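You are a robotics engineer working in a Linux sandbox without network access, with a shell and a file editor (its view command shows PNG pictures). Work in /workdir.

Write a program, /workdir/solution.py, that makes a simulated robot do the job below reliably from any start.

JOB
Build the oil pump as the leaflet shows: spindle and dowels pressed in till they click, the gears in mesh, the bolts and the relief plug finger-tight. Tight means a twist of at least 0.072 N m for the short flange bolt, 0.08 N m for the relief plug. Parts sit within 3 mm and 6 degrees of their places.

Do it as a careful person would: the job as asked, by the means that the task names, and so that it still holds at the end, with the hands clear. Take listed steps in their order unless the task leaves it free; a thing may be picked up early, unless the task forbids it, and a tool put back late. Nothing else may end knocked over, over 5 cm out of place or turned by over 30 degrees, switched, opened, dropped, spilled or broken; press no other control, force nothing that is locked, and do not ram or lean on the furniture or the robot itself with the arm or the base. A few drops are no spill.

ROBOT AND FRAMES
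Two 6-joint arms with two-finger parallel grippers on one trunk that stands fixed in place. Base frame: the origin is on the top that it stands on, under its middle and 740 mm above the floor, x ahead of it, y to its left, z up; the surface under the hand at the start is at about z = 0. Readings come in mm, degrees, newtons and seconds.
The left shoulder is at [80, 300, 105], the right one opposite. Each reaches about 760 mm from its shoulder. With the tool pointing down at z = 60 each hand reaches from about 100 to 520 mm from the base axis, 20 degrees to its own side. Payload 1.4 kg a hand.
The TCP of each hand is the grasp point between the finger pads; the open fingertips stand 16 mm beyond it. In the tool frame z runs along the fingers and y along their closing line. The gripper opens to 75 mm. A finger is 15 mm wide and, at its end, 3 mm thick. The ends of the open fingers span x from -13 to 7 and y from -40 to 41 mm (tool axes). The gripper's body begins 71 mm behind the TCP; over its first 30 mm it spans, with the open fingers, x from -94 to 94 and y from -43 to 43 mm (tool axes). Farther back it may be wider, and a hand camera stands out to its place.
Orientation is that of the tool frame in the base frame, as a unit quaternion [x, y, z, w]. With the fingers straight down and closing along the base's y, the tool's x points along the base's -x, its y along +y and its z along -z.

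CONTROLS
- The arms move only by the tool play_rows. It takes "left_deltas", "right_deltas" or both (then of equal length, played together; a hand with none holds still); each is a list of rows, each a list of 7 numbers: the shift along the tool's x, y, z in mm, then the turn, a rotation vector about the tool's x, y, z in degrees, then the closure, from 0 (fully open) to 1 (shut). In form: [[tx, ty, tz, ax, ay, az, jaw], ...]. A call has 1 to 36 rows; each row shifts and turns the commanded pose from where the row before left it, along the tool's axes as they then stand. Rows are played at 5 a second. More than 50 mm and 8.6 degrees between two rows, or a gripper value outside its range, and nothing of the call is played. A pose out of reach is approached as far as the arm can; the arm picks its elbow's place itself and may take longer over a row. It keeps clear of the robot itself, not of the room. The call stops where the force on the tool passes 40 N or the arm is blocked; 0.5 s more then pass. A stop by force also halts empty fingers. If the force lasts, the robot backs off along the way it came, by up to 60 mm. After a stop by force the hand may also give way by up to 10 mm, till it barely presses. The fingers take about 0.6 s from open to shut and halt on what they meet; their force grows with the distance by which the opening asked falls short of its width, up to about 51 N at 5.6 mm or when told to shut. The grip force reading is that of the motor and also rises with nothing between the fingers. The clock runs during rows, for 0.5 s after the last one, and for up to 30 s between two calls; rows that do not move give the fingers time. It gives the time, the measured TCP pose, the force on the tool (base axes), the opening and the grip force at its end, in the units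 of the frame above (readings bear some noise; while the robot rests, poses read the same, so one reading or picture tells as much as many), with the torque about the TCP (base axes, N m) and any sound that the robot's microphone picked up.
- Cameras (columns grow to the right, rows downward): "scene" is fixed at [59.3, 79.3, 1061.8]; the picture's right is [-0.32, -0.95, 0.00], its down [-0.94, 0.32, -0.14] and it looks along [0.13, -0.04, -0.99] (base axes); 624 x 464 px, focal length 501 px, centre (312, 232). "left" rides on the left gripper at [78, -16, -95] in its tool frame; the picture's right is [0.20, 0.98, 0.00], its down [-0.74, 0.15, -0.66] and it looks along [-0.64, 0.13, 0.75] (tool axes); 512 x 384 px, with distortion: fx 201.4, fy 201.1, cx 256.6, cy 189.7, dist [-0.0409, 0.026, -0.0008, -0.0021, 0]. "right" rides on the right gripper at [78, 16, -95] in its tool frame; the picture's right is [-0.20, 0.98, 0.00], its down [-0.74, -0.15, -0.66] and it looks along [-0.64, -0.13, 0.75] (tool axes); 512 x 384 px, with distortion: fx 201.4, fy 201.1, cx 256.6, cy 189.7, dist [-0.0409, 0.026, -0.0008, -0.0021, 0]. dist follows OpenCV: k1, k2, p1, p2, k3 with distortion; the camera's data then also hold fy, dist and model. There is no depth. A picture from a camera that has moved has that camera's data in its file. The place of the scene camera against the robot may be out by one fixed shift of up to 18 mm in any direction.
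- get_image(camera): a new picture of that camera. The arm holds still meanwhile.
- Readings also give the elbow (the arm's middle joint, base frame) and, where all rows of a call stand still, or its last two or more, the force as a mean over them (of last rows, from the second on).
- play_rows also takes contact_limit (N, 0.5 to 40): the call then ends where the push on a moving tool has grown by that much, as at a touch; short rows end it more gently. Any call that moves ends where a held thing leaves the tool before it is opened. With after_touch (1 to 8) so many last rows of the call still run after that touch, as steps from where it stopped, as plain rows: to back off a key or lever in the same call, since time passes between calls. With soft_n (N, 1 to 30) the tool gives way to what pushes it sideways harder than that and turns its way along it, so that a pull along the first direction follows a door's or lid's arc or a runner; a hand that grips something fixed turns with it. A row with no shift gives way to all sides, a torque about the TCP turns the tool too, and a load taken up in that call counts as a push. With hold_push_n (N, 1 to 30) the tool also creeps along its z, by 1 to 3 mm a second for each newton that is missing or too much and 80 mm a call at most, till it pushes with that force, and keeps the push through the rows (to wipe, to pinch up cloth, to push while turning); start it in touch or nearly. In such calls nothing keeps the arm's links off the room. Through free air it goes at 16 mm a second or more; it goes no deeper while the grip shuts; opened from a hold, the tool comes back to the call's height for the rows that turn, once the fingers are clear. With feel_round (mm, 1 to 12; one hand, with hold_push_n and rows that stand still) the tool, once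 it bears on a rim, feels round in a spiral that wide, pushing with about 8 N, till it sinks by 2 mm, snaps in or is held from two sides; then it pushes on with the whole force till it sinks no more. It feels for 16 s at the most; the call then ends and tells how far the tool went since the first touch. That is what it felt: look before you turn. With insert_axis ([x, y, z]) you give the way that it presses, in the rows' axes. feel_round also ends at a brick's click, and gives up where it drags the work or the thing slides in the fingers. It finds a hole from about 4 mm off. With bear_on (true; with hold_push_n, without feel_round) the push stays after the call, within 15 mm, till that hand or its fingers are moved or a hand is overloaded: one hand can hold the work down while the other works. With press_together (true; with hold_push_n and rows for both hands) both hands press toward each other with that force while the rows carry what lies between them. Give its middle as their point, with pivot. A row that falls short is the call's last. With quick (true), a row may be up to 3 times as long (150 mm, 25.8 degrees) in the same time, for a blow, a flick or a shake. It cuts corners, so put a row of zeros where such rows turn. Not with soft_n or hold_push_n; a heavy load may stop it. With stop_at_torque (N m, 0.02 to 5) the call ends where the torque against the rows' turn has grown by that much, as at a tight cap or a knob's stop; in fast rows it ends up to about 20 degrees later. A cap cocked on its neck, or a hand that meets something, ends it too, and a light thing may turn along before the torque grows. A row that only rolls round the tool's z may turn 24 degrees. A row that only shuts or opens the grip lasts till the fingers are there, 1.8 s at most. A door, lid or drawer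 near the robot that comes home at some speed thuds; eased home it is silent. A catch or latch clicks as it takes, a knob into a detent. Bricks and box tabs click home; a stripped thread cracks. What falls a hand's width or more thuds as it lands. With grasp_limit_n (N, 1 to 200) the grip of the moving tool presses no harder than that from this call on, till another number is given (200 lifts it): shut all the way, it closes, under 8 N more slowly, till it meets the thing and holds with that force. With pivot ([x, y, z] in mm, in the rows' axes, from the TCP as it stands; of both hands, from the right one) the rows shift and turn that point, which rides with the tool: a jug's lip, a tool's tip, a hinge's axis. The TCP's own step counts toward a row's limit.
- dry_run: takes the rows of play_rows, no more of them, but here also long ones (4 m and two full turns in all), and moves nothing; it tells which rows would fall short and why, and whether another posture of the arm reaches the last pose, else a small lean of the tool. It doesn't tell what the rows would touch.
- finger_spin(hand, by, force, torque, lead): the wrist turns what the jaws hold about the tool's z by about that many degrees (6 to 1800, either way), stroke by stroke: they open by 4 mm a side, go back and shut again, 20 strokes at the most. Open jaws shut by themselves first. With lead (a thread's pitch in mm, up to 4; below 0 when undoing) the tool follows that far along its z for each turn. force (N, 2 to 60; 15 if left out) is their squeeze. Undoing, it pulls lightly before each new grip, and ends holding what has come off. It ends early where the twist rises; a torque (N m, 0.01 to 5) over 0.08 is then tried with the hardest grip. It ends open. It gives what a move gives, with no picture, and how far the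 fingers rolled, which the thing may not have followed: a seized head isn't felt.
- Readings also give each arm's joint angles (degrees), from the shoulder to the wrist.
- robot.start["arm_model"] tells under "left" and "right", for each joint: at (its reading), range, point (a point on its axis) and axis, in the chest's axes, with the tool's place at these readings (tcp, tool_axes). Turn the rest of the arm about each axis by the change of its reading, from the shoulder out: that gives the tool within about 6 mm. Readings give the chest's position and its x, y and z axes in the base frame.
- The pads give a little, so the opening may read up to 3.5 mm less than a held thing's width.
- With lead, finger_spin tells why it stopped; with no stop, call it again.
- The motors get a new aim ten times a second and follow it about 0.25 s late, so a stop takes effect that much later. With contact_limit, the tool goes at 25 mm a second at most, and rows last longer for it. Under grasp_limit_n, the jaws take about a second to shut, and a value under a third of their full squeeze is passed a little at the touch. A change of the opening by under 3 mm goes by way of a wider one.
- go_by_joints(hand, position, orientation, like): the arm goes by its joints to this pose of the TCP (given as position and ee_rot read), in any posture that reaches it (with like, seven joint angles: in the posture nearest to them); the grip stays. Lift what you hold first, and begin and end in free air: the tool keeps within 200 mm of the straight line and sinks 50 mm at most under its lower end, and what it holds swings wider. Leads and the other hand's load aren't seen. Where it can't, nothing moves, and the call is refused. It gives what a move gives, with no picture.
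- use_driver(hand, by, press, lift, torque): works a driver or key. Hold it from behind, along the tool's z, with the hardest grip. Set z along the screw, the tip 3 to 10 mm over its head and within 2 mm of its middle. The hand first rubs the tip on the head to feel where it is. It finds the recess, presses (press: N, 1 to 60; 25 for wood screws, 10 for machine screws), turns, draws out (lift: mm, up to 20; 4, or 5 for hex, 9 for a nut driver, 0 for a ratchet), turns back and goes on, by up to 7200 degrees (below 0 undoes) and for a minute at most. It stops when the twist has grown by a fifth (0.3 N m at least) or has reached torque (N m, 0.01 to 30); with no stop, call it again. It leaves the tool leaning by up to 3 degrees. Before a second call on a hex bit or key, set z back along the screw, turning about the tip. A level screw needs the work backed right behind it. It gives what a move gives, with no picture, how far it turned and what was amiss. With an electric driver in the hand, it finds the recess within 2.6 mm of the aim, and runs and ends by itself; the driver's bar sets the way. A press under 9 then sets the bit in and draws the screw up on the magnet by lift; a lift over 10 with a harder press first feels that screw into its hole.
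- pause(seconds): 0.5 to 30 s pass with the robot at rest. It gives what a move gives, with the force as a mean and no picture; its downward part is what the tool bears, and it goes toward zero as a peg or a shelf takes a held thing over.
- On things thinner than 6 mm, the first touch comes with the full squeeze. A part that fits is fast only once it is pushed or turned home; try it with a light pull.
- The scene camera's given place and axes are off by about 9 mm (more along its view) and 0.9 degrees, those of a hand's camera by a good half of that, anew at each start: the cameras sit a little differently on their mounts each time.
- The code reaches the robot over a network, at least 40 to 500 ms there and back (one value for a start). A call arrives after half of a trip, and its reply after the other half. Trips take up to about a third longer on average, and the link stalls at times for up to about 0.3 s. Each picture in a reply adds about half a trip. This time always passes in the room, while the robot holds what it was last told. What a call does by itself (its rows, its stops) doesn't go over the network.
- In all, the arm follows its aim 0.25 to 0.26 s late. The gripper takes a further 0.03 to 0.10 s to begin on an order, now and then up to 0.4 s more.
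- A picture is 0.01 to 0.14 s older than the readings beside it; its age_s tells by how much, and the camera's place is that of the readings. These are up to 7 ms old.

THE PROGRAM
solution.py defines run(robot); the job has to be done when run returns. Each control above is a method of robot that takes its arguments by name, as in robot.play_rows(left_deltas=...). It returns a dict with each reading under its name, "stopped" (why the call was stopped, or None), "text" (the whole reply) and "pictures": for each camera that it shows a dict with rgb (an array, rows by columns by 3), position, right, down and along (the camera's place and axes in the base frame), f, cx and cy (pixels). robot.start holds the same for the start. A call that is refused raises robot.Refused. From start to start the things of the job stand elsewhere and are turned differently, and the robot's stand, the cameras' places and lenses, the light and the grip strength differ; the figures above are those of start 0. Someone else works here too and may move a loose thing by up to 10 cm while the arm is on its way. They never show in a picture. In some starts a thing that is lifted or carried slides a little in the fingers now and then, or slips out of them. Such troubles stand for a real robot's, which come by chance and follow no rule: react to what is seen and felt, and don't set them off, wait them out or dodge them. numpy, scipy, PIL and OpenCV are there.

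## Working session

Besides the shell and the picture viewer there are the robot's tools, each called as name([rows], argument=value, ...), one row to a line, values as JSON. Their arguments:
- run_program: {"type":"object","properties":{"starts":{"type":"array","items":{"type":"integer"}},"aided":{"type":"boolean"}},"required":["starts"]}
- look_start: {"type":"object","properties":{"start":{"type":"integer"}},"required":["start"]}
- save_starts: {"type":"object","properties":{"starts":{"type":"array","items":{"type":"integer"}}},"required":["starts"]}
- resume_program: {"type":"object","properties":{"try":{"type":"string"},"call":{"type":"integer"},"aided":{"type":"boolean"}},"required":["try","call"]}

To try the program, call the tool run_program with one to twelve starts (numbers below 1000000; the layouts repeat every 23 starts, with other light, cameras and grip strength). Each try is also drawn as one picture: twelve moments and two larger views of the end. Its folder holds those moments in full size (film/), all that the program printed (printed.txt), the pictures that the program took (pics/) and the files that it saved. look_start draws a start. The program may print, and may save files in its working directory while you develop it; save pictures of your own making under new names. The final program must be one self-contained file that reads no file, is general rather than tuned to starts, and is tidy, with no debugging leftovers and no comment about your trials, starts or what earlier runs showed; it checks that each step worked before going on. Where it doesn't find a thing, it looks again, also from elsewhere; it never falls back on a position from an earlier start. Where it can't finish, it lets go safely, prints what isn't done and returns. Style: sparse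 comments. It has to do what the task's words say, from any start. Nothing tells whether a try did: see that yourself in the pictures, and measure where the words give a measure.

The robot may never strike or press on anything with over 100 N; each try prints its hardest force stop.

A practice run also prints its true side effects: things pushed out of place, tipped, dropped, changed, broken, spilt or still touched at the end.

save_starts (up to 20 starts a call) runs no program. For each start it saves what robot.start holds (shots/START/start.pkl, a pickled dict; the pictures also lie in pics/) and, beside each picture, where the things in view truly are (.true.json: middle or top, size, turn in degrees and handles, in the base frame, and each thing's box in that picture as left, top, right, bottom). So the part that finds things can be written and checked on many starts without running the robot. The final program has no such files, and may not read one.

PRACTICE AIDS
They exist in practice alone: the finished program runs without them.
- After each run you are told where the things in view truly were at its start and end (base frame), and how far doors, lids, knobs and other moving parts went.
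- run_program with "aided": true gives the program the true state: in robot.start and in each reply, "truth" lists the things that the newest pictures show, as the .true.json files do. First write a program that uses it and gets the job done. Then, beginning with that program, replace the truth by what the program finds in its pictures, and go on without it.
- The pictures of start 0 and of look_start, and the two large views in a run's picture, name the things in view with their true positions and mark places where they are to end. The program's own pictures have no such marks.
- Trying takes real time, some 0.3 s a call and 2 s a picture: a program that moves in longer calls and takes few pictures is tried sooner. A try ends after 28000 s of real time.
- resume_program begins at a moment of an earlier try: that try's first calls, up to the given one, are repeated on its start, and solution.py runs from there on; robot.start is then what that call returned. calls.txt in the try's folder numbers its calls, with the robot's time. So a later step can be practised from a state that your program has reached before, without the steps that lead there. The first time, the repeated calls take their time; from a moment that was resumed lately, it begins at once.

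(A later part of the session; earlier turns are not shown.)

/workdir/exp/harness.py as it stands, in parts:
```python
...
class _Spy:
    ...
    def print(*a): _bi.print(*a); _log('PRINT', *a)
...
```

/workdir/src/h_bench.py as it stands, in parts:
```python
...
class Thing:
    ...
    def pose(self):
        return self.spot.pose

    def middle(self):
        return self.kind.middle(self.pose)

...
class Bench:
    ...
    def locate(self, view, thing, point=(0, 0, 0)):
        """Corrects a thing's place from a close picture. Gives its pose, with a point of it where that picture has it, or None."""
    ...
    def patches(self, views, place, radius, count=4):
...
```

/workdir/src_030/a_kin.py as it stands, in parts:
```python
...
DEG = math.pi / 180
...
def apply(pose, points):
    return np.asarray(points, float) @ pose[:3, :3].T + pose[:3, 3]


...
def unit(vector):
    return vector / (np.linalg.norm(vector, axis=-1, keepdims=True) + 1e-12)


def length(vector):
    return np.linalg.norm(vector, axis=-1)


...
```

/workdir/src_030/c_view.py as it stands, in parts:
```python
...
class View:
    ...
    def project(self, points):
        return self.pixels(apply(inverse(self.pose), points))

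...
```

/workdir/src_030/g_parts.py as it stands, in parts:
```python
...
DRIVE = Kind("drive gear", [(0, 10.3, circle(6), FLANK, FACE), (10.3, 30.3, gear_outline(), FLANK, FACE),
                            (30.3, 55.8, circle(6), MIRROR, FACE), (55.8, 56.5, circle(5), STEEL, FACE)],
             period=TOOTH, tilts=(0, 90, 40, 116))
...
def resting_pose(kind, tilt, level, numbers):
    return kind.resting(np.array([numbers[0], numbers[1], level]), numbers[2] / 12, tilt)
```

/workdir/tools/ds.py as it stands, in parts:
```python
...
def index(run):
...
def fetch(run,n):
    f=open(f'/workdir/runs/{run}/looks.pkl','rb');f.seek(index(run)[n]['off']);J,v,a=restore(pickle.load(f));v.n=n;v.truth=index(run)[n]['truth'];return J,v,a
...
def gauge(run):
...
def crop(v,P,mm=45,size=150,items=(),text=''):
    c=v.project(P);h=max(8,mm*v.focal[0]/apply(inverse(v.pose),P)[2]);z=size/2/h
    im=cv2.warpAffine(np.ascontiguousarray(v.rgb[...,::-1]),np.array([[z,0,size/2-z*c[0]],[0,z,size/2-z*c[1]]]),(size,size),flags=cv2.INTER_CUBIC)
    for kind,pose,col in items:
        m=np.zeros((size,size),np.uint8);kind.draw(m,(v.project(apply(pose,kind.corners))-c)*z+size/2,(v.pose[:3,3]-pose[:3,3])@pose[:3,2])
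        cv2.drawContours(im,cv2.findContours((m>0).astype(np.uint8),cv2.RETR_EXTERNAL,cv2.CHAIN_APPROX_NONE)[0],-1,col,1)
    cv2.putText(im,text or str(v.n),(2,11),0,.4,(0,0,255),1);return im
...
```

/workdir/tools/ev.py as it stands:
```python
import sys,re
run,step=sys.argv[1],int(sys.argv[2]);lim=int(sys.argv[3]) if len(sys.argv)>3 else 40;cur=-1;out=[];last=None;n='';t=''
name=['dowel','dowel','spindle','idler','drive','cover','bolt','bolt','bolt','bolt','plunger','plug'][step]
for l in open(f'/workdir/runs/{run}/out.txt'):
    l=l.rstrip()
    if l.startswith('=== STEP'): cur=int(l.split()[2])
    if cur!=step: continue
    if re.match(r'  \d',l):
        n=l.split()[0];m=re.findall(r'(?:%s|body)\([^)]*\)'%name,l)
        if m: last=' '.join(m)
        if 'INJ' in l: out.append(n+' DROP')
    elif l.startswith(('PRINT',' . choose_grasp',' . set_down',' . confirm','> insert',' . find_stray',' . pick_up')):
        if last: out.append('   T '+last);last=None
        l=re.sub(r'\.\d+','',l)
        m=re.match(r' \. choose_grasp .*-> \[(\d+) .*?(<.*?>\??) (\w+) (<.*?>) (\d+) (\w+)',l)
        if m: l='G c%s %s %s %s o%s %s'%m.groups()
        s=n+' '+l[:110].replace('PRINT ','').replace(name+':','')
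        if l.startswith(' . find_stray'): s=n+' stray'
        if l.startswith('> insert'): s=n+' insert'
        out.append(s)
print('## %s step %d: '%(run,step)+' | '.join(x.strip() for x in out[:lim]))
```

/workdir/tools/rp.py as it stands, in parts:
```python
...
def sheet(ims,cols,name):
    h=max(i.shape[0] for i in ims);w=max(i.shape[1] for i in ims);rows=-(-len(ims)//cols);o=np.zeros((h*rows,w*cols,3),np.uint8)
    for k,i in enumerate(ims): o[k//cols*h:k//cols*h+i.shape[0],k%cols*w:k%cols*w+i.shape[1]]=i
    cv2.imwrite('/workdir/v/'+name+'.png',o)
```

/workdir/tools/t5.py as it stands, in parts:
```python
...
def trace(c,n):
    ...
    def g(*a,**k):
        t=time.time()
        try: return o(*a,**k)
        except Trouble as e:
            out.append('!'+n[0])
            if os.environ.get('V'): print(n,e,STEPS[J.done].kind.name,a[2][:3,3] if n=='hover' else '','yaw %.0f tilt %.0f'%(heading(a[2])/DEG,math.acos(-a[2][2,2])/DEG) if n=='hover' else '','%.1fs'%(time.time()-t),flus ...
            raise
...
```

run_program(starts=[111,112,113,114,115,116,117,118,119,120,121,122], aided=true)

```text
start 111: the program ran to its end; ended at 1646 s after 737 calls; force stops 0; side effects: none; picture: runs/031_start111/film.png
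truly, at the start (base frame, mm): oil pump body middle [127.0, -73.0, 25.0], turned -57.0 degrees; idler gear middle [278.0, -229.0, 10.0], turned 73.0 degrees; drive gear middle [429.0, -112.0, 28.0], turned 162.0 degrees; pump cover middle [388.0, -355.0, 8.0], turned -97.0 degrees; relief plunger middle [405.0, -22.0, 9.0], turned 137.0 degrees; idler spindle middle [198.0, 78.0, 20.0], turned 137.0 degrees; dowel middle [454.0, 13.0, 12.0], turned 62.0 degrees; dowel middle [220.0, 226.0, 12.0], turned -82.0 degrees; short flange bolt middle [363.0, -261.0, 18.0], turned -121.0 degrees; short flange bolt middle [245.0, -46.0, 18.0], turned -46.0 degrees; short flange bolt middle [225.0, -271.0, 18.0], turned -26.0 degrees; short flange bolt middle [151.0, -279.0, 18.0], turned -49.0 degrees; short bolt holder middle [265.0, -390.0, 11.0], turned -90.0 degrees; leaflet middle [634.0, -208.0, 133.0], turned -88.0 degrees; pump parts holder middle [270.0, 80.0, 7.0], turned -90.0 degrees; red bench bin middle [690.0, 330.0, 38.0], turned -88.0 degrees
truly, at the end (base frame, mm): oil pump body middle [127.0, -73.0, 25.0], turned -57.0 degrees; idler gear middle [108.0, -42.0, 24.0], turned 33.0 degrees; drive gear middle [125.0, -69.0, 32.0], turned 133.0 degrees; pump cover middle [388.0, -355.0, 8.0], turned -97.0 degrees; idler spindle middle [108.0, -43.0, 23.0], turned 42.0 degrees; dowel middle [220.0, 226.0, 12.0], turned -82.0 degrees; short flange bolt middle [363.0, -261.0, 18.0], turned -121.0 degrees; short flange bolt middle [245.0, -46.0, 18.0], turned -46.0 degrees; short flange bolt middle [225.0, -271.0, 18.0], turned -26.0 degrees; short flange bolt middle [151.0, -279.0, 18.0], turned -49.0 degrees; relief plug middle [370.0, -564.0, 18.0],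 turned -108.0 degrees; short bolt holder middle [265.0, -390.0, 11.0], turned -90.0 degrees; pump parts holder middle [270.0, 80.0, 7.0], turned -90.0 degrees
idler gear: it is no longer where it was
drive gear: it slipped from the fingers
drive gear: it slipped from the fingers
drive gear: it slipped from the fingers
relief plug: it slipped from the fingers
relief plug: it is no longer where it was
relief plug: it is no longer where it was
relief plug: the relief plug isn't to be seen
relief plug: it is no longer where it was
relief plug: it is no longer where it was
relief plug: the relief plug isn't to be seen
The pump is built.

start 112: the program ran to its end; ended at 1076 s after 553 calls; force stops 0; side effects: none; picture: runs/031_start112/film.png
truly, at the start (base frame, mm): oil pump body middle [368.0, -82.0, 25.0], turned -60.0 degrees; idler gear middle [385.0, 145.0, 10.0], turned -44.0 degrees; drive gear middle [460.0, 240.0, 28.0], turned -103.0 degrees; pump cover middle [384.0, -350.0, 8.0], turned -131.0 degrees; relief plunger middle [89.0, 56.0, 9.0], turned -30.0 degrees; idler spindle middle [253.0, 14.0, 20.0], turned 69.0 degrees; dowel middle [119.0, 147.0, 12.0], turned -111.0 degrees; dowel middle [278.0, 308.0, 12.0], turned 45.0 degrees; short flange bolt middle [133.0, 8.0, 18.0], turned 33.0 degrees; short flange bolt middle [395.0, 48.0, 18.0], turned 62.0 degrees; short flange bolt middle [207.0, -108.0, 18.0], turned -132.0 degrees; short flange bolt middle [179.0, -59.0, 18.0], turned 140.0 degrees; relief plug middle [256.0, -126.0, 18.0], turned 91.0 degrees; short bolt holder middle [265.0, -290.0, 11.0], turned -90.0 degrees; pump parts holder middle [270.0, 180.0, 7.0], turned -90.0 degrees; leaflet middle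 [598.0, -31.0, 133.0], turned -96.0 degrees
truly, at the end (base frame, mm): oil pump body middle [369.0, -82.0, 25.0], turned -60.0 degrees; idler gear middle [351.0, -51.0, 24.0], turned -10.0 degrees; drive gear middle [367.0, -78.0, 32.0], turned 10.0 degrees; pump cover middle [384.0, -350.0, 8.0], turned -131.0 degrees; relief plunger middle [89.0, 56.0, 9.0], turned -30.0 degrees; idler spindle middle [351.0, -51.0, 23.0], turned 27.0 degrees; dowel middle [119.0, 147.0, 12.0], turned -111.0 degrees; dowel middle [278.0, 308.0, 12.0], turned 45.0 degrees; short flange bolt middle [133.0, 8.0, 18.0], turned 33.0 degrees; short flange bolt middle [395.0, 48.0, 18.0], turned 62.0 degrees; short flange bolt middle [251.0, -144.0, 7.0], turned 59.0 degrees; short flange bolt middle [61.0, -100.0, 7.0], turned 120.0 degrees; relief plug middle [398.0, -132.0, 49.0], turned -121.0 degrees; short bolt holder middle [265.0, -290.0, 11.0], turned -90.0 degrees; pump parts holder middle [270.0, 180.0, 7.0], turned -90.0 degrees
idler gear: the fingers missed it
drive gear: it slipped from the fingers
drive gear: it slipped from the fingers
drive gear: it slipped from the fingers
drive gear: it slipped from the fingers
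drive gear: it slipped from the fingers
drive gear: it slipped from the fingers
relief plug: it slipped from the fingers
relief plug: it is no longer where it was
The pump is built.

start 113: the program ran to its end; ended at 964 s after 492 calls; force stops 0; side effects: none; picture: runs/031_start113/film.png
truly, at the start (base frame, mm): oil pump body middle [333.0, 39.0, 25.0], turned -153.0 degrees; idler gear middle [114.0, 133.0, 10.0], turned 47.0 degrees; drive gear middle [388.0, 188.0, 28.0], turned -6.0 degrees; pump cover middle [398.0, -338.0, 8.0], turned 171.0 degrees; relief plunger middle [453.0, 109.0, 9.0], turned -122.0 degrees; idler spindle middle [183.0, -38.0, 20.0], turned -50.0 degrees; dowel middle [216.0, 55.0, 12.0], turned -19.0 degrees; dowel middle [406.0, -85.0, 12.0], turned -35.0 degrees; short flange bolt middle [299.0, -69.0, 18.0], turned -94.0 degrees; short flange bolt middle [184.0, 31.0, 18.0], turned -169.0 degrees; short flange bolt middle [330.0, -138.0, 18.0], turned 11.0 degrees; short flange bolt middle [75.0, -166.0, 18.0], turned -71.0 degrees; relief plug middle [125.0, -161.0, 18.0], turned 4.0 degrees; pump parts holder middle [270.0, 230.0, 7.0], turned -90.0 degrees; short bolt holder middle [265.0, -240.0, 11.0], turned -90.0 degrees; leaflet middle [620.0, -42.0, 133.0], turned -80.0 degrees
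truly, at the end (base frame, mm): oil pump body middle [333.0, 39.0, 25.0], turned -153.0 degrees; idler gear middle [364.0, 56.0, 24.0], turned 76.0 degrees; drive gear middle [336.0, 40.0, 32.0], turned -23.0 degrees; pump cover middle [398.0, -338.0, 8.0], turned 171.0 degrees; relief plunger middle [453.0, 109.0, 9.0], turned -122.0 degrees; idler spindle middle [364.0, 55.0, 23.0], turned 48.0 degrees; dowel middle [216.0, 55.0, 12.0], turned -19.0 degrees; dowel middle [406.0, -85.0, 12.0], turned -35.0 degrees; short flange bolt middle [299.0, -69.0, 18.0], turned -94.0 degrees; short flange bolt middle [187.0, 15.0, 7.0], turned -140.0 degrees; short flange bolt middle [330.0, -138.0, 18.0], turned 11.0 degrees; short flange bolt middle [75.0, -166.0, 18.0], turned -71.0 degrees; relief plug middle [281.0, 12.0, 49.0], turned 137.0 degrees; short bolt holder middle [265.0, -240.0, 11.0], turned -90.0 degrees; pump parts holder middle [268.0, 230.0, 7.0], turned -91.0 degrees
spindle: it slipped from the fingers
idler gear: it slipped from the fingers
drive gear: it slipped from the fingers
drive gear: it slipped from the fingers
drive gear: it slipped from the fingers
relief plug: it slipped from the fingers
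The pump is built.

start 114: the program ran to its end; ended at 886 s after 424 calls; force stops 0; side effects: none; picture: runs/031_start114/film.png
truly, at the start (base frame, mm): oil pump body middle [207.0, -172.0, 25.0], turned 115.0 degrees; idler gear middle [378.0, 156.0, 10.0], turned -83.0 degrees; drive gear middle [310.0, 186.0, 28.0], turned 106.0 degrees; pump cover middle [355.0, -279.0, 8.0], turned 90.0 degrees; relief plunger middle [360.0, 269.0, 9.0], turned 62.0 degrees; idler spindle middle [98.0, 26.0, 20.0], turned -48.0 degrees; dowel middle [403.0, 102.0, 12.0], turned 150.0 degrees; short flange bolt middle [352.0, -112.0, 18.0], turned -139.0 degrees; short flange bolt middle [93.0, -88.0, 18.0], turned -20.0 degrees; short flange bolt middle [218.0, -46.0, 18.0], turned 89.0 degrees; short flange bolt middle [239.0, -479.0, 18.0], turned -153.0 degrees; relief plug middle [302.0, -85.0, 18.0], turned 117.0 degrees; leaflet middle [550.0, -183.0, 133.0], turned -88.0 degrees; short bolt holder middle [215.0, -340.0, 11.0], turned -90.0 degrees; pump parts holder middle [220.0, 130.0, 7.0], turned -90.0 degrees; red bench bin middle [640.0, 380.0, 38.0], turned -88.0 degrees
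truly, at the end (base frame, mm): oil pump body middle [206.0, -172.0, 25.0], turned 116.0 degrees; idler gear middle [222.0, -205.0, 24.0], turned -44.0 degrees; drive gear middle [208.0, -176.0, 32.0], turned -45.0 degrees; pump cover middle [355.0, -279.0, 8.0], turned 90.0 degrees; relief plunger middle [358.0, 265.0, 8.0], turned -15.0 degrees; dowel middle [403.0, 102.0, 12.0], turned 150.0 degrees; dowel middle [359.0, 44.0, 12.0], turned -133.0 degrees; short flange bolt middle [352.0, -112.0, 18.0], turned -139.0 degrees; short flange bolt middle [93.0, -88.0, 18.0], turned -20.0 degrees; short flange bolt middle [218.0, -46.0, 18.0], turned 89.0 degrees; short flange bolt middle [239.0, -479.0, 18.0], turned -153.0 degrees; relief plug middle [181.0, -119.0, 49.0], turned -104.0 degrees; short bolt holder middle [215.0, -340.0, 11.0], turned -90.0 degrees; pump parts holder middle [220.0, 130.0, 7.0], turned -90.0 degrees
drive gear: it slipped from the fingers
drive gear: it slipped from the fingers
drive gear: it slipped from the fingers
drive gear: it slipped from the fingers
relief plug: it slipped from the fingers
The pump is built.

start 115: the program ran to its end; ended at 763 s after 387 calls; force stops 0; side effects: none; picture: runs/031_start115/film.png
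truly, at the start (base frame, mm): oil pump body middle [286.0, 61.0, 25.0], turned 56.0 degrees; idler gear middle [399.0, 70.0, 10.0], turned -169.0 degrees; drive gear middle [109.0, 110.0, 28.0], turned -106.0 degrees; pump cover middle [393.0, -125.0, 8.0], turned -35.0 degrees; relief plunger middle [294.0, 165.0, 9.0], turned 41.0 degrees; idler spindle middle [360.0, 287.0, 20.0], turned -42.0 degrees; dowel middle [207.0, 381.0, 12.0], turned -27.0 degrees; dowel middle [413.0, 274.0, 12.0], turned -38.0 degrees; short flange bolt middle [425.0, -298.0, 18.0], turned 163.0 degrees; short flange bolt middle [101.0, -105.0, 18.0], turned -94.0 degrees; short flange bolt middle [166.0, -62.0, 18.0], turned -35.0 degrees; short flange bolt middle [416.0, -41.0, 18.0], turned -70.0 degrees; relief plug middle [283.0, -67.0, 18.0], turned 83.0 degrees; pump parts holder middle [270.0, 280.0, 7.0], turned -90.0 degrees; short bolt holder middle [265.0, -190.0, 11.0], turned -90.0 degrees; leaflet middle [581.0, 59.0, 133.0], turned -87.0 degrees
truly, at the end (base frame, mm): oil pump body middle [286.0, 61.0, 25.0], turned 56.0 degrees; idler gear middle [266.0, 32.0, 24.0], turned -173.0 degrees; drive gear middle [284.0, 59.0, 32.0], turned 167.0 degrees; pump cover middle [393.0, -125.0, 8.0], turned -35.0 degrees; relief plunger middle [294.0, 165.0, 9.0], turned 41.0 degrees; idler spindle middle [266.0, 32.0, 23.0], turned 102.0 degrees; dowel middle [207.0, 381.0, 12.0], turned -27.0 degrees; dowel middle [413.0, 274.0, 12.0], turned -38.0 degrees; short flange bolt middle [425.0, -298.0, 18.0], turned 163.0 degrees; short flange bolt middle [101.0, -105.0, 18.0], turned -94.0 degrees; short flange bolt middle [166.0, -62.0, 18.0], turned -35.0 degrees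; short flange bolt middle [416.0, -41.0, 18.0], turned -70.0 degrees; relief plug middle [318.0, 110.0, 49.0], turned 166.0 degrees; pump parts holder middle [270.0, 280.0, 7.0], turned -90.0 degrees; short bolt holder middle [265.0, -190.0, 11.0], turned -90.0 degrees
drive gear: it slipped from the fingers
drive gear: it slipped from the fingers
drive gear: it slipped from the fingers
drive gear: it slipped from the fingers
relief plug: it slipped from the fingers
relief plug: it is no longer where it was
The pump is built.

start 116: the program ran to its end; ended at 1151 s after 506 calls; force stops 0; side effects: none; picture: runs/031_start116/film.png
truly, at the start (base frame, mm): oil pump body middle [197.0, -135.0, 25.0], turned 177.0 degrees; idler gear middle [191.0, 261.0, 10.0], turned 46.0 degrees; drive gear middle [317.0, -117.0, 28.0], turned 124.0 degrees; pump cover middle [385.0, -408.0, 8.0], turned 151.0 degrees; relief plunger middle [299.0, 54.0, 9.0], turned 19.0 degrees; idler spindle middle [302.0, 221.0, 20.0], turned -19.0 degrees; dowel middle [116.0, -1.0, 12.0], turned 102.0 degrees; dowel middle [92.0, 72.0, 12.0], turned -162.0 degrees; short flange bolt middle [241.0, -465.0, 18.0], turned 71.0 degrees; short flange bolt middle [95.0, -167.0, 18.0], turned 142.0 degrees; short flange bolt middle [161.0, 5.0, 18.0], turned -130.0 degrees; short flange bolt middle [258.0, -7.0, 18.0], turned -71.0 degrees; relief plug middle [226.0, -217.0, 18.0], turned 148.0 degrees; short bolt holder middle [215.0, -340.0, 11.0], turned -90.0 degrees; leaflet middle [528.0, -75.0, 133.0], turned -94.0 degrees; pump parts holder middle [220.0, 130.0, 7.0], turned -90.0 degrees
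truly, at the end (base frame, mm): oil pump body middle [197.0, -136.0, 25.0], turned 175.0 degrees; idler gear middle [232.0, -138.0, 24.0], turned 57.0 degrees; drive gear middle [200.0, -136.0, 32.0], turned -146.0 degrees; pump cover middle [385.0, -408.0, 8.0], turned 151.0 degrees; relief plunger middle [299.0, 54.0, 9.0], turned 19.0 degrees; idler spindle middle [232.0, -138.0, 23.0], turned 143.0 degrees; dowel middle [116.0, -1.0, 12.0], turned 102.0 degrees; dowel middle [92.0, 72.0, 12.0], turned -162.0 degrees; short flange bolt middle [241.0, -465.0, 18.0], turned 71.0 degrees; short flange bolt middle [95.0, -167.0, 18.0], turned 142.0 degrees; short flange bolt middle [161.0, 5.0, 18.0], turned -130.0 degrees; short flange bolt middle [258.0, -7.0, 18.0], turned -71.0 degrees; relief plug middle [138.0, -131.0, 49.0], turned 177.0 degrees; short bolt holder middle [215.0, -340.0, 11.0], turned -90.0 degrees; pump parts holder middle [220.0, 130.0, 7.0], turned -90.0 degrees
idler gear: the fingers missed it
drive gear: it slipped from the fingers
drive gear: it is no longer where it was
drive gear: it slipped from the fingers
drive gear: it slipped from the fingers
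relief plug: it slipped from the fingers
The pump is built.

start 117: the program ran to its end; ended at 1038 s after 516 calls; force stops 0; side effects: none; picture: runs/031_start117/film.png
truly, at the start (base frame, mm): oil pump body middle [376.0, 202.0, 25.0], turned 118.0 degrees; idler gear middle [409.0, 340.0, 10.0], turned -85.0 degrees; drive gear middle [185.0, 232.0, 28.0], turned 51.0 degrees; pump cover middle [396.0, 26.0, 8.0], turned -143.0 degrees; relief plunger middle [377.0, 485.0, 9.0], turned -81.0 degrees; idler spindle middle [243.0, 277.0, 20.0], turned 155.0 degrees; dowel middle [529.0, 534.0, 12.0], turned 77.0 degrees; dowel middle [149.0, 376.0, 12.0], turned 105.0 degrees; short flange bolt middle [420.0, -69.0, 18.0], turned 63.0 degrees; short flange bolt middle [116.0, -94.0, 18.0], turned 102.0 degrees; short flange bolt middle [360.0, 347.0, 18.0], turned 128.0 degrees; short flange bolt middle [228.0, 137.0, 18.0], turned 180.0 degrees; relief plug middle [355.0, -69.0, 18.0], turned 92.0 degrees; leaflet middle [605.0, 238.0, 133.0], turned -87.0 degrees; pump parts holder middle [270.0, 480.0, 7.0], turned -90.0 degrees; short bolt holder middle [265.0, 10.0, 11.0], turned -90.0 degrees
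truly, at the end (base frame, mm): oil pump body middle [377.0, 201.0, 25.0], turned 118.0 degrees; idler gear middle [394.0, 170.0, 24.0], turned -72.0 degrees; drive gear middle [378.0, 198.0, 32.0], turned -132.0 degrees; relief plunger middle [377.0, 485.0, 9.0], turned -81.0 degrees; idler spindle middle [394.0, 170.0, 23.0], turned -149.0 degrees; dowel middle [529.0, 534.0, 12.0], turned 77.0 degrees; dowel middle [149.0, 376.0, 12.0], turned 105.0 degrees; short flange bolt middle [116.0, -94.0, 18.0], turned 102.0 degrees; short flange bolt middle [360.0, 347.0, 18.0], turned 128.0 degrees; short flange bolt middle [229.0, 134.0, 7.0], turned 151.0 degrees; relief plug middle [350.0, 253.0, 49.0], turned -32.0 degrees; pump parts holder middle [270.0, 480.0, 7.0], turned -90.0 degrees; small crankshaft middle [320.0, -820.0, 42.0], turned -90.0 degrees; shell holder middle [190.0, -860.0, 12.0], turned -90.0 degrees; crankshaft holder middle [320.0, -830.0, 19.0], turned -90.0 degrees
drive gear: it slipped from the fingers
drive gear: it slipped from the fingers
drive gear: it slipped from the fingers
drive gear: the fingers missed it
relief plug: it slipped from the fingers
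The pump is built.

start 118: the program ran to its end; ended at 1030 s after 564 calls; force stops 0; side effects: none; picture: runs/031_start118/film.png
truly, at the start (base frame, mm): oil pump body middle [333.0, 272.0, 25.0], turned -96.0 degrees; idler gear middle [308.0, 613.0, 10.0], turned 39.0 degrees; pump cover middle [388.0, -76.0, 8.0], turned -52.0 degrees; relief plunger middle [170.0, 338.0, 9.0], turned 178.0 degrees; idler spindle middle [270.0, 357.0, 20.0], turned -79.0 degrees; dowel middle [141.0, 431.0, 12.0], turned -168.0 degrees; dowel middle [422.0, 527.0, 12.0], turned 110.0 degrees; short flange bolt middle [346.0, 140.0, 18.0], turned 30.0 degrees; short flange bolt middle [106.0, -18.0, 18.0], turned -101.0 degrees; short flange bolt middle [214.0, 315.0, 18.0], turned 14.0 degrees; short flange bolt middle [63.0, 134.0, 18.0], turned -9.0 degrees; relief plug middle [97.0, 47.0, 18.0], turned -164.0 degrees; pump parts holder middle [270.0, 480.0, 7.0], turned -90.0 degrees; leaflet middle [619.0, 146.0, 133.0], turned -95.0 degrees; short bolt holder middle [265.0, 10.0, 11.0], turned -90.0 degrees
truly, at the end (base frame, mm): oil pump body middle [333.0, 272.0, 25.0], turned -96.0 degrees; drive gear middle [333.0, 275.0, 32.0], turned -146.0 degrees; pump cover middle [388.0, -76.0, 8.0], turned -52.0 degrees; relief plunger middle [170.0, 338.0, 9.0], turned 178.0 degrees; dowel middle [141.0, 431.0, 12.0], turned -168.0 degrees; dowel middle [422.0, 527.0, 12.0], turned 110.0 degrees; short flange bolt middle [346.0, 140.0, 18.0], turned 30.0 degrees; short flange bolt middle [214.0, 315.0, 18.0], turned 14.0 degrees; short flange bolt middle [63.0, 134.0, 18.0], turned -9.0 degrees; relief plug middle [327.0, 214.0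, 49.0], turned -96.0 degrees; pump parts holder middle [270.0, 480.0, 7.0], turned -90.0 degrees; small crankshaft middle [320.0, -820.0, 42.0], turned -90.0 degrees; shell holder middle [190.0, -860.0, 12.0], turned -90.0 degrees; crankshaft holder middle [320.0, -830.0, 19.0], turned -90.0 degrees
drive gear: it slipped from the fingers
drive gear: it slipped from the fingers
drive gear: it slipped from the fingers
relief plug: it slipped from the fingers
The pump is built.

start 119: the program ran to its end; ended at 1199 s after 561 calls; force stops 0; side effects: none; picture: runs/031_start119/film.png
truly, at the start (base frame, mm): oil pump body middle [297.0, -167.0, 25.0], turned -96.0 degrees; idler gear middle [164.0, -57.0, 10.0], turned 153.0 degrees; drive gear middle [417.0, 137.0, 28.0], turned -143.0 degrees; pump cover middle [396.0, -354.0, 8.0], turned 94.0 degrees; relief plunger middle [193.0, -125.0, 9.0], turned -46.0 degrees; idler spindle middle [227.0, -63.0, 20.0], turned 130.0 degrees; dowel middle [217.0, 247.0, 12.0], turned -72.0 degrees; short flange bolt middle [469.0, -191.0, 18.0], turned 162.0 degrees; short flange bolt middle [456.0, -81.0, 18.0], turned 95.0 degrees; short flange bolt middle [363.0, -241.0, 18.0], turned -93.0 degrees; short flange bolt middle [281.0, -40.0, 18.0], turned 13.0 degrees; short bolt holder middle [265.0, -390.0, 11.0], turned -90.0 degrees; leaflet middle [620.0, -155.0, 133.0], turned -90.0 degrees; pump parts holder middle [270.0, 80.0, 7.0], turned -90.0 degrees; red bench bin middle [690.0, 330.0, 38.0], turned -88.0 degrees
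truly, at the end (base frame, mm): oil pump body middle [298.0, -167.0, 25.0], turned -97.0 degrees; idler gear middle [302.0, -132.0, 24.0], turned 154.0 degrees; drive gear middle [298.0, -164.0, 32.0], turned -108.0 degrees; pump cover middle [396.0, -354.0, 8.0], turned 94.0 degrees; relief plunger middle [193.0, -125.0, 9.0], turned -46.0 degrees; idler spindle middle [302.0, -132.0, 23.0], turned 45.0 degrees; dowel middle [217.0, 247.0, 12.0], turned -72.0 degrees; dowel middle [117.0, 108.0, 12.0], turned -70.0 degrees; short flange bolt middle [469.0, -191.0, 18.0], turned 162.0 degrees; short flange bolt middle [456.0, -81.0, 18.0], turned 95.0 degrees; short flange bolt middle [363.0, -241.0, 18.0], turned -93.0 degrees; short flange bolt middle [297.0, -23.0, 7.0], turned 151.0 degrees; relief plug middle [291.0, -225.0, 49.0], turned 103.0 degrees; short bolt holder middle [265.0, -390.0, 11.0], turned -90.0 degrees
drive gear: it slipped from the fingers
drive gear: the fingers missed it
drive gear: it slipped from the fingers
drive gear: it slipped from the fingers
drive gear: it slipped from the fingers
relief plug: it slipped from the fingers
relief plug: it is no longer where it was
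The pump is built.

start 120: the program ran to its end; ended at 985 s after 509 calls; force stops 0; side effects: none; picture: runs/031_start120/film.png
truly, at the start (base frame, mm): oil pump body middle [236.0, 33.0, 25.0], turned 92.0 degrees; idler gear middle [305.0, 160.0, 10.0], turned 65.0 degrees; drive gear middle [358.0, 375.0, 28.0], turned -9.0 degrees; pump cover middle [340.0, -43.0, 8.0], turned -94.0 degrees; relief plunger middle [303.0, 75.0, 9.0], turned 176.0 degrees; idler spindle middle [72.0, 176.0, 6.0], turned 8.0 degrees; dowel middle [382.0, 129.0, 12.0], turned 101.0 degrees; dowel middle [175.0, 104.0, 12.0], turned -99.0 degrees; short flange bolt middle [80.0, -163.0, 18.0], turned 122.0 degrees; short flange bolt middle [252.0, -344.0, 18.0], turned -80.0 degrees; short flange bolt middle [364.0, -157.0, 18.0], turned 121.0 degrees; short flange bolt middle [177.0, -90.0, 18.0], turned -112.0 degrees; relief plug middle [155.0, 45.0, 18.0], turned -15.0 degrees; pump parts holder middle [270.0, 280.0, 7.0], turned -90.0 degrees; short bolt holder middle [265.0, -190.0, 11.0], turned -90.0 degrees; leaflet middle [621.0, -53.0, 133.0], turned -77.0 degrees
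truly, at the end (base frame, mm): oil pump body middle [237.0, 33.0, 25.0], turned 92.0 degrees; idler gear middle [238.0, -2.0, 24.0], turned 62.0 degrees; drive gear middle [236.0, 30.0, 32.0], turned 161.0 degrees; pump cover middle [340.0, -43.0, 8.0], turned -94.0 degrees; relief plunger middle [303.0, 75.0, 9.0], turned 176.0 degrees; idler spindle middle [238.0, -2.0, 23.0], turned -100.0 degrees; dowel middle [382.0, 129.0, 12.0], turned 101.0 degrees; dowel middle [175.0, 104.0, 12.0], turned -99.0 degrees; short flange bolt middle [80.0, -163.0, 18.0], turned 122.0 degrees; short flange bolt middle [252.0, -344.0, 18.0], turned -80.0 degrees; short flange bolt middle [364.0, -157.0, 18.0], turned 121.0 degrees; short flange bolt middle [177.0, -90.0, 18.0], turned -112.0 degrees; relief plug middle [235.0, 91.0, 49.0], turned -148.0 degrees; pump parts holder middle [269.0, 279.0, 7.0], turned -89.0 degrees; short bolt holder middle [268.0, -189.0, 11.0], turned -90.0 degrees
drive gear: it slipped from the fingers
drive gear: it slipped from the fingers
drive gear: the right hand doesn't get to its place
drive gear: it slipped from the fingers
relief plug: it slipped from the fingers
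The pump is built.

start 121: the program ran to its end; ended at 711 s after 373 calls; force stops 0; side effects: none; picture: runs/031_start121/film.png
truly, at the start (base frame, mm): oil pump body middle [153.0, -89.0, 25.0], turned -110.0 degrees; idler gear middle [375.0, 134.0, 10.0], turned -93.0 degrees; drive gear middle [290.0, 302.0, 28.0], turned -161.0 degrees; pump cover middle [398.0, -292.0, 8.0], turned 103.0 degrees; relief plunger middle [419.0, 47.0, 9.0], turned -142.0 degrees; idler spindle middle [346.0, 1.0, 20.0], turned 173.0 degrees; dowel middle [66.0, 169.0, 12.0], turned 18.0 degrees; dowel middle [400.0, 190.0, 12.0], turned -99.0 degrees; short flange bolt middle [366.0, -41.0, 18.0], turned 179.0 degrees; short flange bolt middle [338.0, 47.0, 18.0], turned -48.0 degrees; short flange bolt middle [328.0, -121.0, 18.0], turned 96.0 degrees; short flange bolt middle [332.0, -181.0, 18.0], turned -168.0 degrees; relief plug middle [157.0, -237.0, 18.0], turned -12.0 degrees; short bolt holder middle [265.0, -290.0, 11.0], turned -90.0 degrees; pump parts holder middle [270.0, 180.0, 7.0], turned -90.0 degrees; leaflet middle [587.0, -99.0, 133.0], turned -90.0 degrees
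truly, at the end (base frame, mm): oil pump body middle [154.0, -89.0, 25.0], turned -110.0 degrees; idler gear middle [166.0, -55.0, 24.0], turned 60.0 degrees; drive gear middle [155.0, -85.0, 32.0], turned 40.0 degrees; pump cover middle [398.0, -292.0, 8.0], turned 103.0 degrees; relief plunger middle [419.0, 47.0, 9.0], turned -142.0 degrees; idler spindle middle [166.0, -55.0, 23.0], turned 85.0 degrees; dowel middle [66.0, 169.0, 12.0], turned 18.0 degrees; dowel middle [400.0, 190.0, 12.0], turned -99.0 degrees; short flange bolt middle [366.0, -41.0, 18.0], turned 179.0 degrees; short flange bolt middle [338.0, 47.0, 18.0], turned -48.0 degrees; short flange bolt middle [328.0, -121.0, 18.0], turned 96.0 degrees; short flange bolt middle [332.0, -181.0, 18.0], turned -168.0 degrees; relief plug middle [134.0, -144.0, 49.0], turned -89.0 degrees; short bolt holder middle [265.0, -290.0, 11.0], turned -90.0 degrees; pump parts holder middle [270.0, 180.0, 7.0], turned -90.0 degrees
drive gear: it is no longer where it was
drive gear: it slipped from the fingers
drive gear: it slipped from the fingers
drive gear: it slipped from the fingers
relief plug: it slipped from the fingers
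The pump is built.

start 122: the program ran to its end; ended at 774 s after 364 calls; force stops 0; side effects: none; picture: runs/031_start122/film.png
truly, at the start (base frame, mm): oil pump body middle [361.0, -79.0, 25.0], turned 25.0 degrees; idler gear middle [368.0, 30.0, 10.0], turned 110.0 degrees; drive gear middle [214.0, -35.0, 28.0], turned 107.0 degrees; pump cover middle [437.0, -374.0, 8.0], turned -155.0 degrees; relief plunger middle [210.0, -125.0, 9.0], turned 59.0 degrees; idler spindle middle [256.0, -104.0, 20.0], turned -134.0 degrees; dowel middle [412.0, 101.0, 12.0], turned -52.0 degrees; dowel middle [173.0, -131.0, 12.0], turned 119.0 degrees; short flange bolt middle [454.0, -217.0, 18.0], turned -179.0 degrees; short flange bolt middle [88.0, -168.0, 18.0], turned 172.0 degrees; short flange bolt middle [260.0, -477.0, 18.0], turned 137.0 degrees; short flange bolt middle [243.0, -206.0, 18.0], turned 168.0 degrees; relief plug middle [392.0, -222.0, 18.0], turned 29.0 degrees; short bolt holder middle [265.0, -340.0, 11.0], turned -90.0 degrees; pump parts holder middle [270.0, 130.0, 7.0], turned -90.0 degrees; leaflet middle [604.0, -57.0, 133.0], turned -97.0 degrees
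truly, at the end (base frame, mm): oil pump body middle [353.0, -95.0, 25.0], turned 25.0 degrees; idler gear middle [320.0, -110.0, 24.0], turned 115.0 degrees; drive gear middle [349.0, -96.0, 32.0], turned 56.0 degrees; pump cover middle [437.0, -374.0, 8.0], turned -155.0 degrees; relief plunger middle [210.0, -125.0, 9.0], turned 59.0 degrees; idler spindle middle [320.0, -110.0, 23.0], turned -145.0 degrees; dowel middle [412.0, 101.0, 12.0], turned -52.0 degrees; dowel middle [173.0, -131.0, 12.0], turned 119.0 degrees; short flange bolt middle [454.0, -217.0, 18.0], turned -179.0 degrees; short flange bolt middle [88.0, -168.0, 18.0], turned 172.0 degrees; short flange bolt middle [260.0, -477.0, 18.0], turned 137.0 degrees; short flange bolt middle [243.0, -206.0, 18.0], turned 168.0 degrees; relief plug middle [405.0, -70.0, 49.0], turned -175.0 degrees; short bolt holder middle [265.0, -340.0, 11.0], turned -90.0 degrees; pump parts holder middle [270.0, 130.0, 7.0], turned -90.0 degrees
drive gear: it slipped from the fingers
drive gear: it slipped from the fingers
drive gear: it slipped from the fingers
relief plug: it slipped from the fingers
The pump is built.
```

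```bash
cd /workdir/tools; export OMP_NUM_THREADS=1; python ev.py 031_start111 11 45 | cut -c1-210; echo; python ev.py 031_start112 3 14 | cut -c1-210;  echo; python ev.py 031_start116 3 14 | cut -c1-210
```

```text
## 031_start111 step 11: G c37 <216 -527 0 y27 t0> right <218 -525 44 y57 t0> o46 hold | 273 G c35 <213 -530 0 y39 t0> right <214 -528 44 y69 t0> o46 hold | 278 DROP | T plug(370,-564 z0..37 y-108 t180) | 280 r

## 031_start112 step 3: 86 G c1 <390 156 0 y16 t0> left <392 158 28 y46 t0> o58 hold | 93 G c0 <390 156 0 y16 t0> left <391 157 28 y46 t0> o58 hold | T idler(396,242 z0..20 y-48 t0) | 99 idler gear: the fingers

## 031_start116 step 3: 88 G c2 <181 264 0 y26 t0> left <180 263 28 y-143 t0> o58 hold | 91 G c2 <181 264 0 y26 t0> left <180 263 28 y-143 t0> o58 hold | T idler(273,294 z0..20 y69 t0) | 97 idler gear: the fing
```

```bash
cd /workdir/tools; export OMP_NUM_THREADS=1; python ev.py 031_start111 11 45 | cut -c1-1900; echo; python ev.py 031_start112 4 200 | cut -c1-5200; echo; for s in 112 115 119; do python ev.py 031_start$s 11 40 | cut -c1-1300; done
```

```text
## 031_start111 step 11: G c37 <216 -527 0 y27 t0> right <218 -525 44 y57 t0> o46 hold | 273 G c35 <213 -530 0 y39 t0> right <214 -528 44 y69 t0> o46 hold | 278 DROP | T plug(370,-564 z0..37 y-108 t180) | 280 relief  it slipped from the fingers | 289 stray | 298 G c346 <371 -563 36 y-168 t0> right <361 -571 37 y-138 t44> o46 hold | 301 relief  it is no longer where it was | 310 G c346 <371 -563 36 y-156 t0> right <358 -562 37 y173 t44> o46 hold | 313 relief  it is no longer where it was | 322 stray | 382 stray | 391 stray | 414 stray | 447 stray | 456 stray | 462 stray | 462 relief  the relief plug isn't to be seen | 522 G c347 <370 -561 36 y174 t0> right <371 -549 37 y84 t44> o46 hold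 | 525 relief  it is no longer where it was | 534 stray | 596 G c347 <370 -561 36 y-139 t0> right <374 -550 37 y70 t44> o46 hold | 599 relief  it is no longer where it was | 608 stray | 671 stray | 680 stray | 703 stray | 735 stray | 735 relief  the relief plug isn't to be seen | 735 GAVE UP relief plug | 737 The pump is built.

## 031_start112 step 4: G c17 <464 253 0 y-3 t0> left <463 251 58 y-123 t0> o34 hold | 139 G c17 <464 252 0 y-2 t0> left <463 250 58 y-122 t0> o34 hold | 146 DROP | T drive(458,240 z0..57 y-103 t0) | 148 drive gear: it slipped from the fingers | 157 G c10 <462 253 0 y-1 t0> left <462 251 58 y-106 t0> o34 hold | 160 G c10 <462 252 0 y-1 t0> left <462 250 58 y-106 t0> o34 hold | 166 DROP | T drive(420,280 z0..37 y-150 t90) | 168 drive gear: it slipped from the fingers | 177 G c139 <451 298 18 y-164 t90> left <398 284 24 y-164 t37> o34 hold | 180 G c137 <450 299 18 y-164 t90> left <397 284 24 y-164 t37> o34 hold | T drive(369,268 z64..104 y6 t88) | 185  . pick_up drive gear -> left (1s) | T drive(224,30 z0..57 y60 t0) | 196  . set_down left drive gear -> None (1s) | 196  . choose_grasp drive gear [drive gear<231 39 0 y-119 t0>] -> [-0 drive gear<231 39 0 y-119 t0> right <232 38 | 202  . choose_grasp drive gear [drive gear<231 39 0 y-119 t0>] -> [-0 drive gear<231 39 0 y-119 t0> right <233 38 | T drive(224,30 z71..129 y59 t1) | 208  . pick_up drive gear -> right (0s) | 210 DROP | T drive(268,-94 z0..57 y-79 t0) | 212 drive gear: it slipped from the fingers | 221  . choose_grasp drive gear [drive gear<276 -84 0 y23 t0>] -> [-0 drive gear<276 -84 0 y23 t0> right <276 -86 5 | 224  . choose_grasp drive gear [drive gear<277 -84 0 y22 t0>] -> [-1 drive gear<277 -84 0 y22 t0> right <277 -86 5 | T drive(221,-117 z-19..54 y-29 t116) | 231 drive gear: it slipped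 from the fingers | 240 G c61 <248 -133 18 y110 t90> right <241 -114 27 y-39 t0> o56 PINCH | 243 G c71 <254 -134 18 y118 t90> left <246 -109 27 y-1 t0> o66 PINCH | T drive(222,-126 z53..126 y-27 t116) | 254  . pick_up drive gear -> left (1s) | T drive(239,30 z-19..54 y92 t117) | 264  . set_down left drive gear -> None (0s) | 273 G c320 <224 26 29 y-149 t64> left <263 48 18 y-149 t20> o34 hold | 276 G c320 <225 27 29 y-148 t64> left <263 50 18 y-148 t20> o34 hold | T drive(260,43 z52..124 y92 t116) | 282  . pick_up drive gear -> left (1s) | T drive(54,-39 z-17..51 y119 t117) | 285 drive gear: it slipped from the fingers | 294 stray | 353 G c83 <71 -47 18 y116 t90> right <69 -33 29 y-33 t30> o56 PINCH | 357 G c98 <58 -46 18 y80 t90> right <75 -28 25 y140 t30> o66 PINCH | T drive(93,-50 z54..113 y133 t116) | 364  . pick_up drive gear -> right (12s) | T drive(282,-80 z-11..61 y121 t40) | 370 drive gear: it slipped from the fingers | 380 G c26 <305 -59 3 y-139 t40> right <278 -82 48 y-139 t20> o34 hold | 383 G c23 <305 -59 3 y-138 t40> right <278 -83 48 y-138 t20> o34 hold | T drive(263,-98 z58..130 y122 t38) | 389  . pick_up drive gear -> right (1s) | T drive(278,-61 z71..127 y9 t0) | 392 insert | T drive(367,-78 z4..60 y10 t0) | 408  . confirm drive gear  -> True (0s)

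## 031_start112 step 11: G c46 <263 -116 0 y37 t0> right <262 -115 44 y127 t0> o46 hold | 411 G c46 <264 -118 0 y41 t0> right <262 -116 44 y131 t0> o46 hold | 418 DROP | T plug(274,-61 z0..37 y-15 t180) | 420 relief  it slipped from the fingers | 429 G c347 <282 -51 36 y-129 t0> right <280 -63 37 y-99 t44> o46 hold | 432 G c345 <283 -51 36 y-136 t0> right <280 -63 37 y-106 t44> o46 hold | T plug(256,-117 z71..109 y-15 t179) | 438  . pick_up relief plug -> right (11s) | T plug(168,67 z-7..28 y-122 t76) | 447  . set_down right relief plug -> None (0s) | 447 G c152 <186 71 6 y150 t76> left <159 87 17 y150 t44> o46 hold | 452 G c130 <182 63 6 y134 t76> left <161 84 18 y134 t30> o46 hold | T plug(142,94 z64..102 y-120 t76) | 459  . pick_up relief plug -> left (2s) | T plug(241,-32 z-7..28 y-59 t76) | 468  . set_down left relief plug -> None (1s) | 468 G c46 <250 -21 0 y-120 t0> right <252 -22 44 y-30 t0> o46 hold | 474 relief  it is no longer where it was | 483 G c303 <235 -15 6 y-28 t76> left <253 -25 20 y151 t0> o46 hold | 489 G c300 <234 -14 6 y-29 t76> left <253 -24 20 y150 t0> o46 hold | T plug(240,-33 z65..100 y-60 t77) | 495  . pick_up relief plug -> left (2s) | T plug(96,-96 z-9..30 y70 t76) | 505  . set_down left relief plug -> None (0s) | 505 G c152 <92 -85 6 y14 t76> left <
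## 031_start115 step 11: G c27 <288 -67 0 y16 t0> left <287 -68 44 y-133 t0> o46 hold | 284 G c27 <290 -66 0 y18 t0> left <288 -68 44 y-131 t0> o46 hold | T plug(282,-66 z74..111 y81 t1) | 290  . pick_up relief plug -> left (1s) | 292 DROP | T plug(359,90 z-9..30 y178 t76) | 294 relief  it slipped from the fingers | 303 G c321 <375 74 6 y121 t76> left <361 96 20 y121 t0> o46 hold | 306 G c314 <376 76 6 y123 t76> left <362 97 20 y123 t0> o46 hold | T plug(360,90 z64..102 y178 t76) | 314  . pick_up relief plug -> left (3s) | T plug(121,70 z-10..31 y76 t76) | 324  . set_down left relief plug -> None (0s) | 324 G c154 <142 67 6 y134 t76> left <121 89 17 y134 t44> o46 hold | 328 G c134 <142 67 6 y134 t76> left <122 88 18 y134 t30> o46 hold | 331 relief  it is no longer where it was | 340 G c151 <143 60 6 y144 t76> left <117 78 17 y144 t44> o46 hold | 343 G c137 <143 57 6 y143 t76> left <118 76 17 y143 t37> o46 hold | T plug(83,99 z62..103 y76 t76) | 349  . pick_up relief plug -> left (2s) | T plug(123,15 z0..37 y-153 t0) | 360  . set_down left relief plug -> None (1s) | 360 G c28 <131 15 0 y-120 t0> left <130 14 44 y-150 t0> o46 hold | 363 G c29 <131 15 0 y-151 t0> left <130 17 44 y118 t0> o46 hold | T plug(125,13 z73..110 y-151 t1) | 368  . pick_up relief plug -> left (2s) | T plug(3
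## 031_start119 step 11: G c35 <467 -384 0 y25 t0> right <466 -382 44 y115 t0> o46 hold | 448 G c35 <467 -384 0 y3 t0> right <467 -382 44 y93 t0> o46 hold | T plug(469,-387 z73..110 y63 t2) | 454  . pick_up relief plug -> right (0s) | 456 DROP | T plug(193,-267 z-10..31 y56 t76) | 458 relief  it slipped from the fingers | 467 G c303 <175 -260 6 y-18 t76> right <196 -266 20 y161 t0> o46 hold | 470 G c300 <175 -259 6 y-19 t76> right <195 -267 20 y160 t0> o46 hold | T plug(194,-267 z63..105 y57 t76) | 475  . pick_up relief plug -> right (2s) | T plug(100,-80 z-8..28 y18 t76) | 486  . set_down right relief plug -> None (0s) | 486 G c150 <98 -91 6 y45 t76> left <119 -69 17 y45 t44> o46 hold | 492 relief  it is no longer where it was | 504 G c164 <90 -91 6 y58 t76> left <106 -65 17 y58 t44> o46 hold | 511 G c148 <87 -91 6 y47 t76> left <108 -68 17 y47 t44> o46 hold | T plug(140,-34 z64..100 y16 t76) | 519  . pick_up relief plug -> left (2s) | T plug(110,-61 z0..37 y170 t0) | 529  . set_down left relief plug -> None (1s) | 529 G c38 <109 -61 0 y-179 t0> right <108 -62 44 y-149 t0> o46 hold | 534 G c35 <109 -58 0 y171 t0> right <107 -59 44 y-158 t0> o46 hold | T plug(110,-60 z75..112 y171 t1) | 541  . pick_up relief plug -> right (1s) | T plug(251,-192 z75..112 y-77 t0) | 544 insert | T 
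```

```bash
cd /workdir/tools; export OMP_NUM_THREADS=1; cat > q.py <<'EOF'
exec(open('ds.py').read())
ims=[]
_fp=fit_part
def fit_part(*a,**k):
    r=_fp(*a,**k);fit_part.last=r;return r
for run in sorted(os.path.basename(p) for p in glob.glob('/workdir/runs/031_*')):
    L=open(f'/workdir/runs/{run}/out.txt').read().split('\n');n=0
    for l in L:
        m=re.match(r'\s+(\d+) PIC',l)
        if m: n=int(m[1])
        m=re.match(r' \. locate\s+(.*?)<.*-> None',l)
        if m:
            J,v,a=fetch(run,n);t=min([t for t in J.bench.things if t.kind.name==m[1]],key=lambda t:length(t.middle()-a.pose()[:3,3]))
            p=t.pose;J.bench.locate(v,t);nu,sc,most=fit_part.last;ray=unit(t.middle()-v.pose[:3,3])
            print(run,n,m[1],'tilt %.0f'%(t.tilt()/DEG),'shift',nu[:2]-t.kind.middle(p)[:2],'score %.0f/%.0f'%(sc,most),'ray',ray,v.project(t.middle()))
            ims.append(crop(v,t.middle(),50,200,[(t.kind,p,(0,255,255)),(t.kind,resting_pose(t.kind,t.tilt(),0,nu),(0,0,255))],run[9:]+' %d'%n))
for run,last in (('031_start112',240),('031_start112',273)):
    ns=[n for n in index(run) if n<=last][-3:];J=fetch(run,ns[-1])[0];B=J.bench;vs=[fetch(run,n)[1] for n in ns]
    P=apply(gauge(run),[t for t in vs[0].truth+vs[1].truth if t['name']=='drive gear'][0]['centre']);print(P)
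    pa=B.patches(vs,P*[1,1,0],58);its=[]
    for tilt,c in ((90,(0,255,255)),(116,(0,0,255))):
        posed=functools.partial(resting_pose,DRIVE,tilt*DEG,0)
        nu,sc,most=max((_fp(DRIVE,pa,posed,[(*P[:2],12*y)],[3,3,3],effort=100) for y in np.arange(6)),key=lambda r:r[1]);print(tilt,nu,sc,most);its.append((DRIVE,posed(nu),c))
    ims+=[crop(v,P,50,200,its) for v in vs]
sheet(ims,6,'a')
EOF
python q.py
```

```text
031_start111 89 idler gear tilt 0 shift [68.17 81.5 ] score 0/0 ray [ 0.16  0.38 -0.91] [251.   129.17]
031_start111 187 bolt holder tilt 0 shift [ 79.08 241.75] score 0/0 ray [ 0.42 -0.77 -0.49] [-894.58 -285.01]Traceback (most recent call last):
  File "/workdir/tools/q.py", line 16, in <module>
    ims.append(crop(v,t.middle(),50,200,[(t.kind,p,(0,255,255)),(t.kind,resting_pose(t.kind,t.tilt(),0,nu),(0,0,255))],run[9:]+' %d'%n))
               ~~~~^^^^^^^^^^^^^^^^^^^^^^^^^^^^^^^^^^^^^^^^^^^^^^^^^^^^^^^^^^^^^^^^^^^^^^^^^^^^^^^^^^^^^^^^^^^^^^^^^^^^^^^^^^^^^^^^^^^^
  File "<string>", line 33, in crop
  File "<string>", line 932, in draw
ValueError: not enough values to unpack (expected 5, got 3)
```

View /workdir/v/a.png

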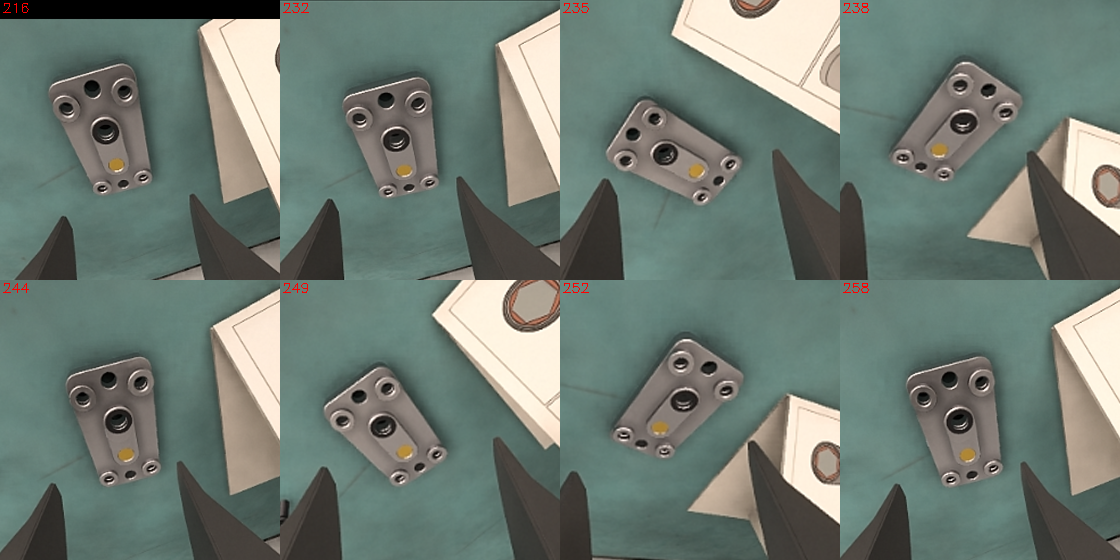

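```bash
cd /workdir/tools; export OMP_NUM_THREADS=1; sed -i "s/        if m:$/        if m and 'holder' not in m[1]:/" q.py; python q.py
```

```text
031_start111 89 idler gear tilt 0 shift [68.17 81.5 ] score 0/0 ray [ 0.16  0.38 -0.91] [251.   129.17]
031_start111 301 relief plug tilt 180 shift [8.86 7.  ] score 288/559 ray [ 0.75  0.5  -0.43] [248.25 117.76]
031_start111 313 relief plug tilt 180 shift [11.15 -2.55] score 282/542 ray [ 0.88 -0.21 -0.42] [248.14 122.01]
031_start111 525 relief plug tilt 180 shift [ -1.37 -16.28] score 84/524 ray [-0.19 -0.9  -0.41] [250.53 123.38]
031_start111 599 relief plug tilt 180 shift [ -5.8  -15.54] score 87/519 ray [-0.4  -0.82 -0.4 ] [250.71 123.92]
031_start112 474 relief plug tilt 0 shift [ 9.71 -9.65] score -22/746 ray [-0.32  0.31 -0.9 ] [254.76 133.65]
031_start115 331 relief plug tilt 76 shift [ -1.27 -10.85] score 136/285 ray [ 0.63 -0.51 -0.59] [255.9  127.23]
031_start116 237 drive gear tilt 0 shift [-106.46  -22.15] score 0/0 ray [-0.37  0.31 -0.87] [261.91 146.85]
031_start119 492 relief plug tilt 76 shift [-14.03  -2.58] score 75/186 ray [-0.59 -0.7  -0.4 ] [254.98 122.82]
031_start121 118 drive gear tilt 0 shift [ 38.62 -17.08] score 314/772 ray [ 0.31  0.32 -0.9 ] [256.21 137.37]
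[ 228.96 -107.32   18.  ]
90 [ 230.27 -108.81   54.74] 520.2483080863952 1090.3125
116 [ 230.34 -108.48   56.44] 563.253905327515 927.125669280983
[245.46  39.86  18.  ]
90 [247.99  40.38   7.64] 838.9510251522065 1765.3750000000002
116 [246.76  39.19   6.35] 986.8695993678289 1577.138139772907
```

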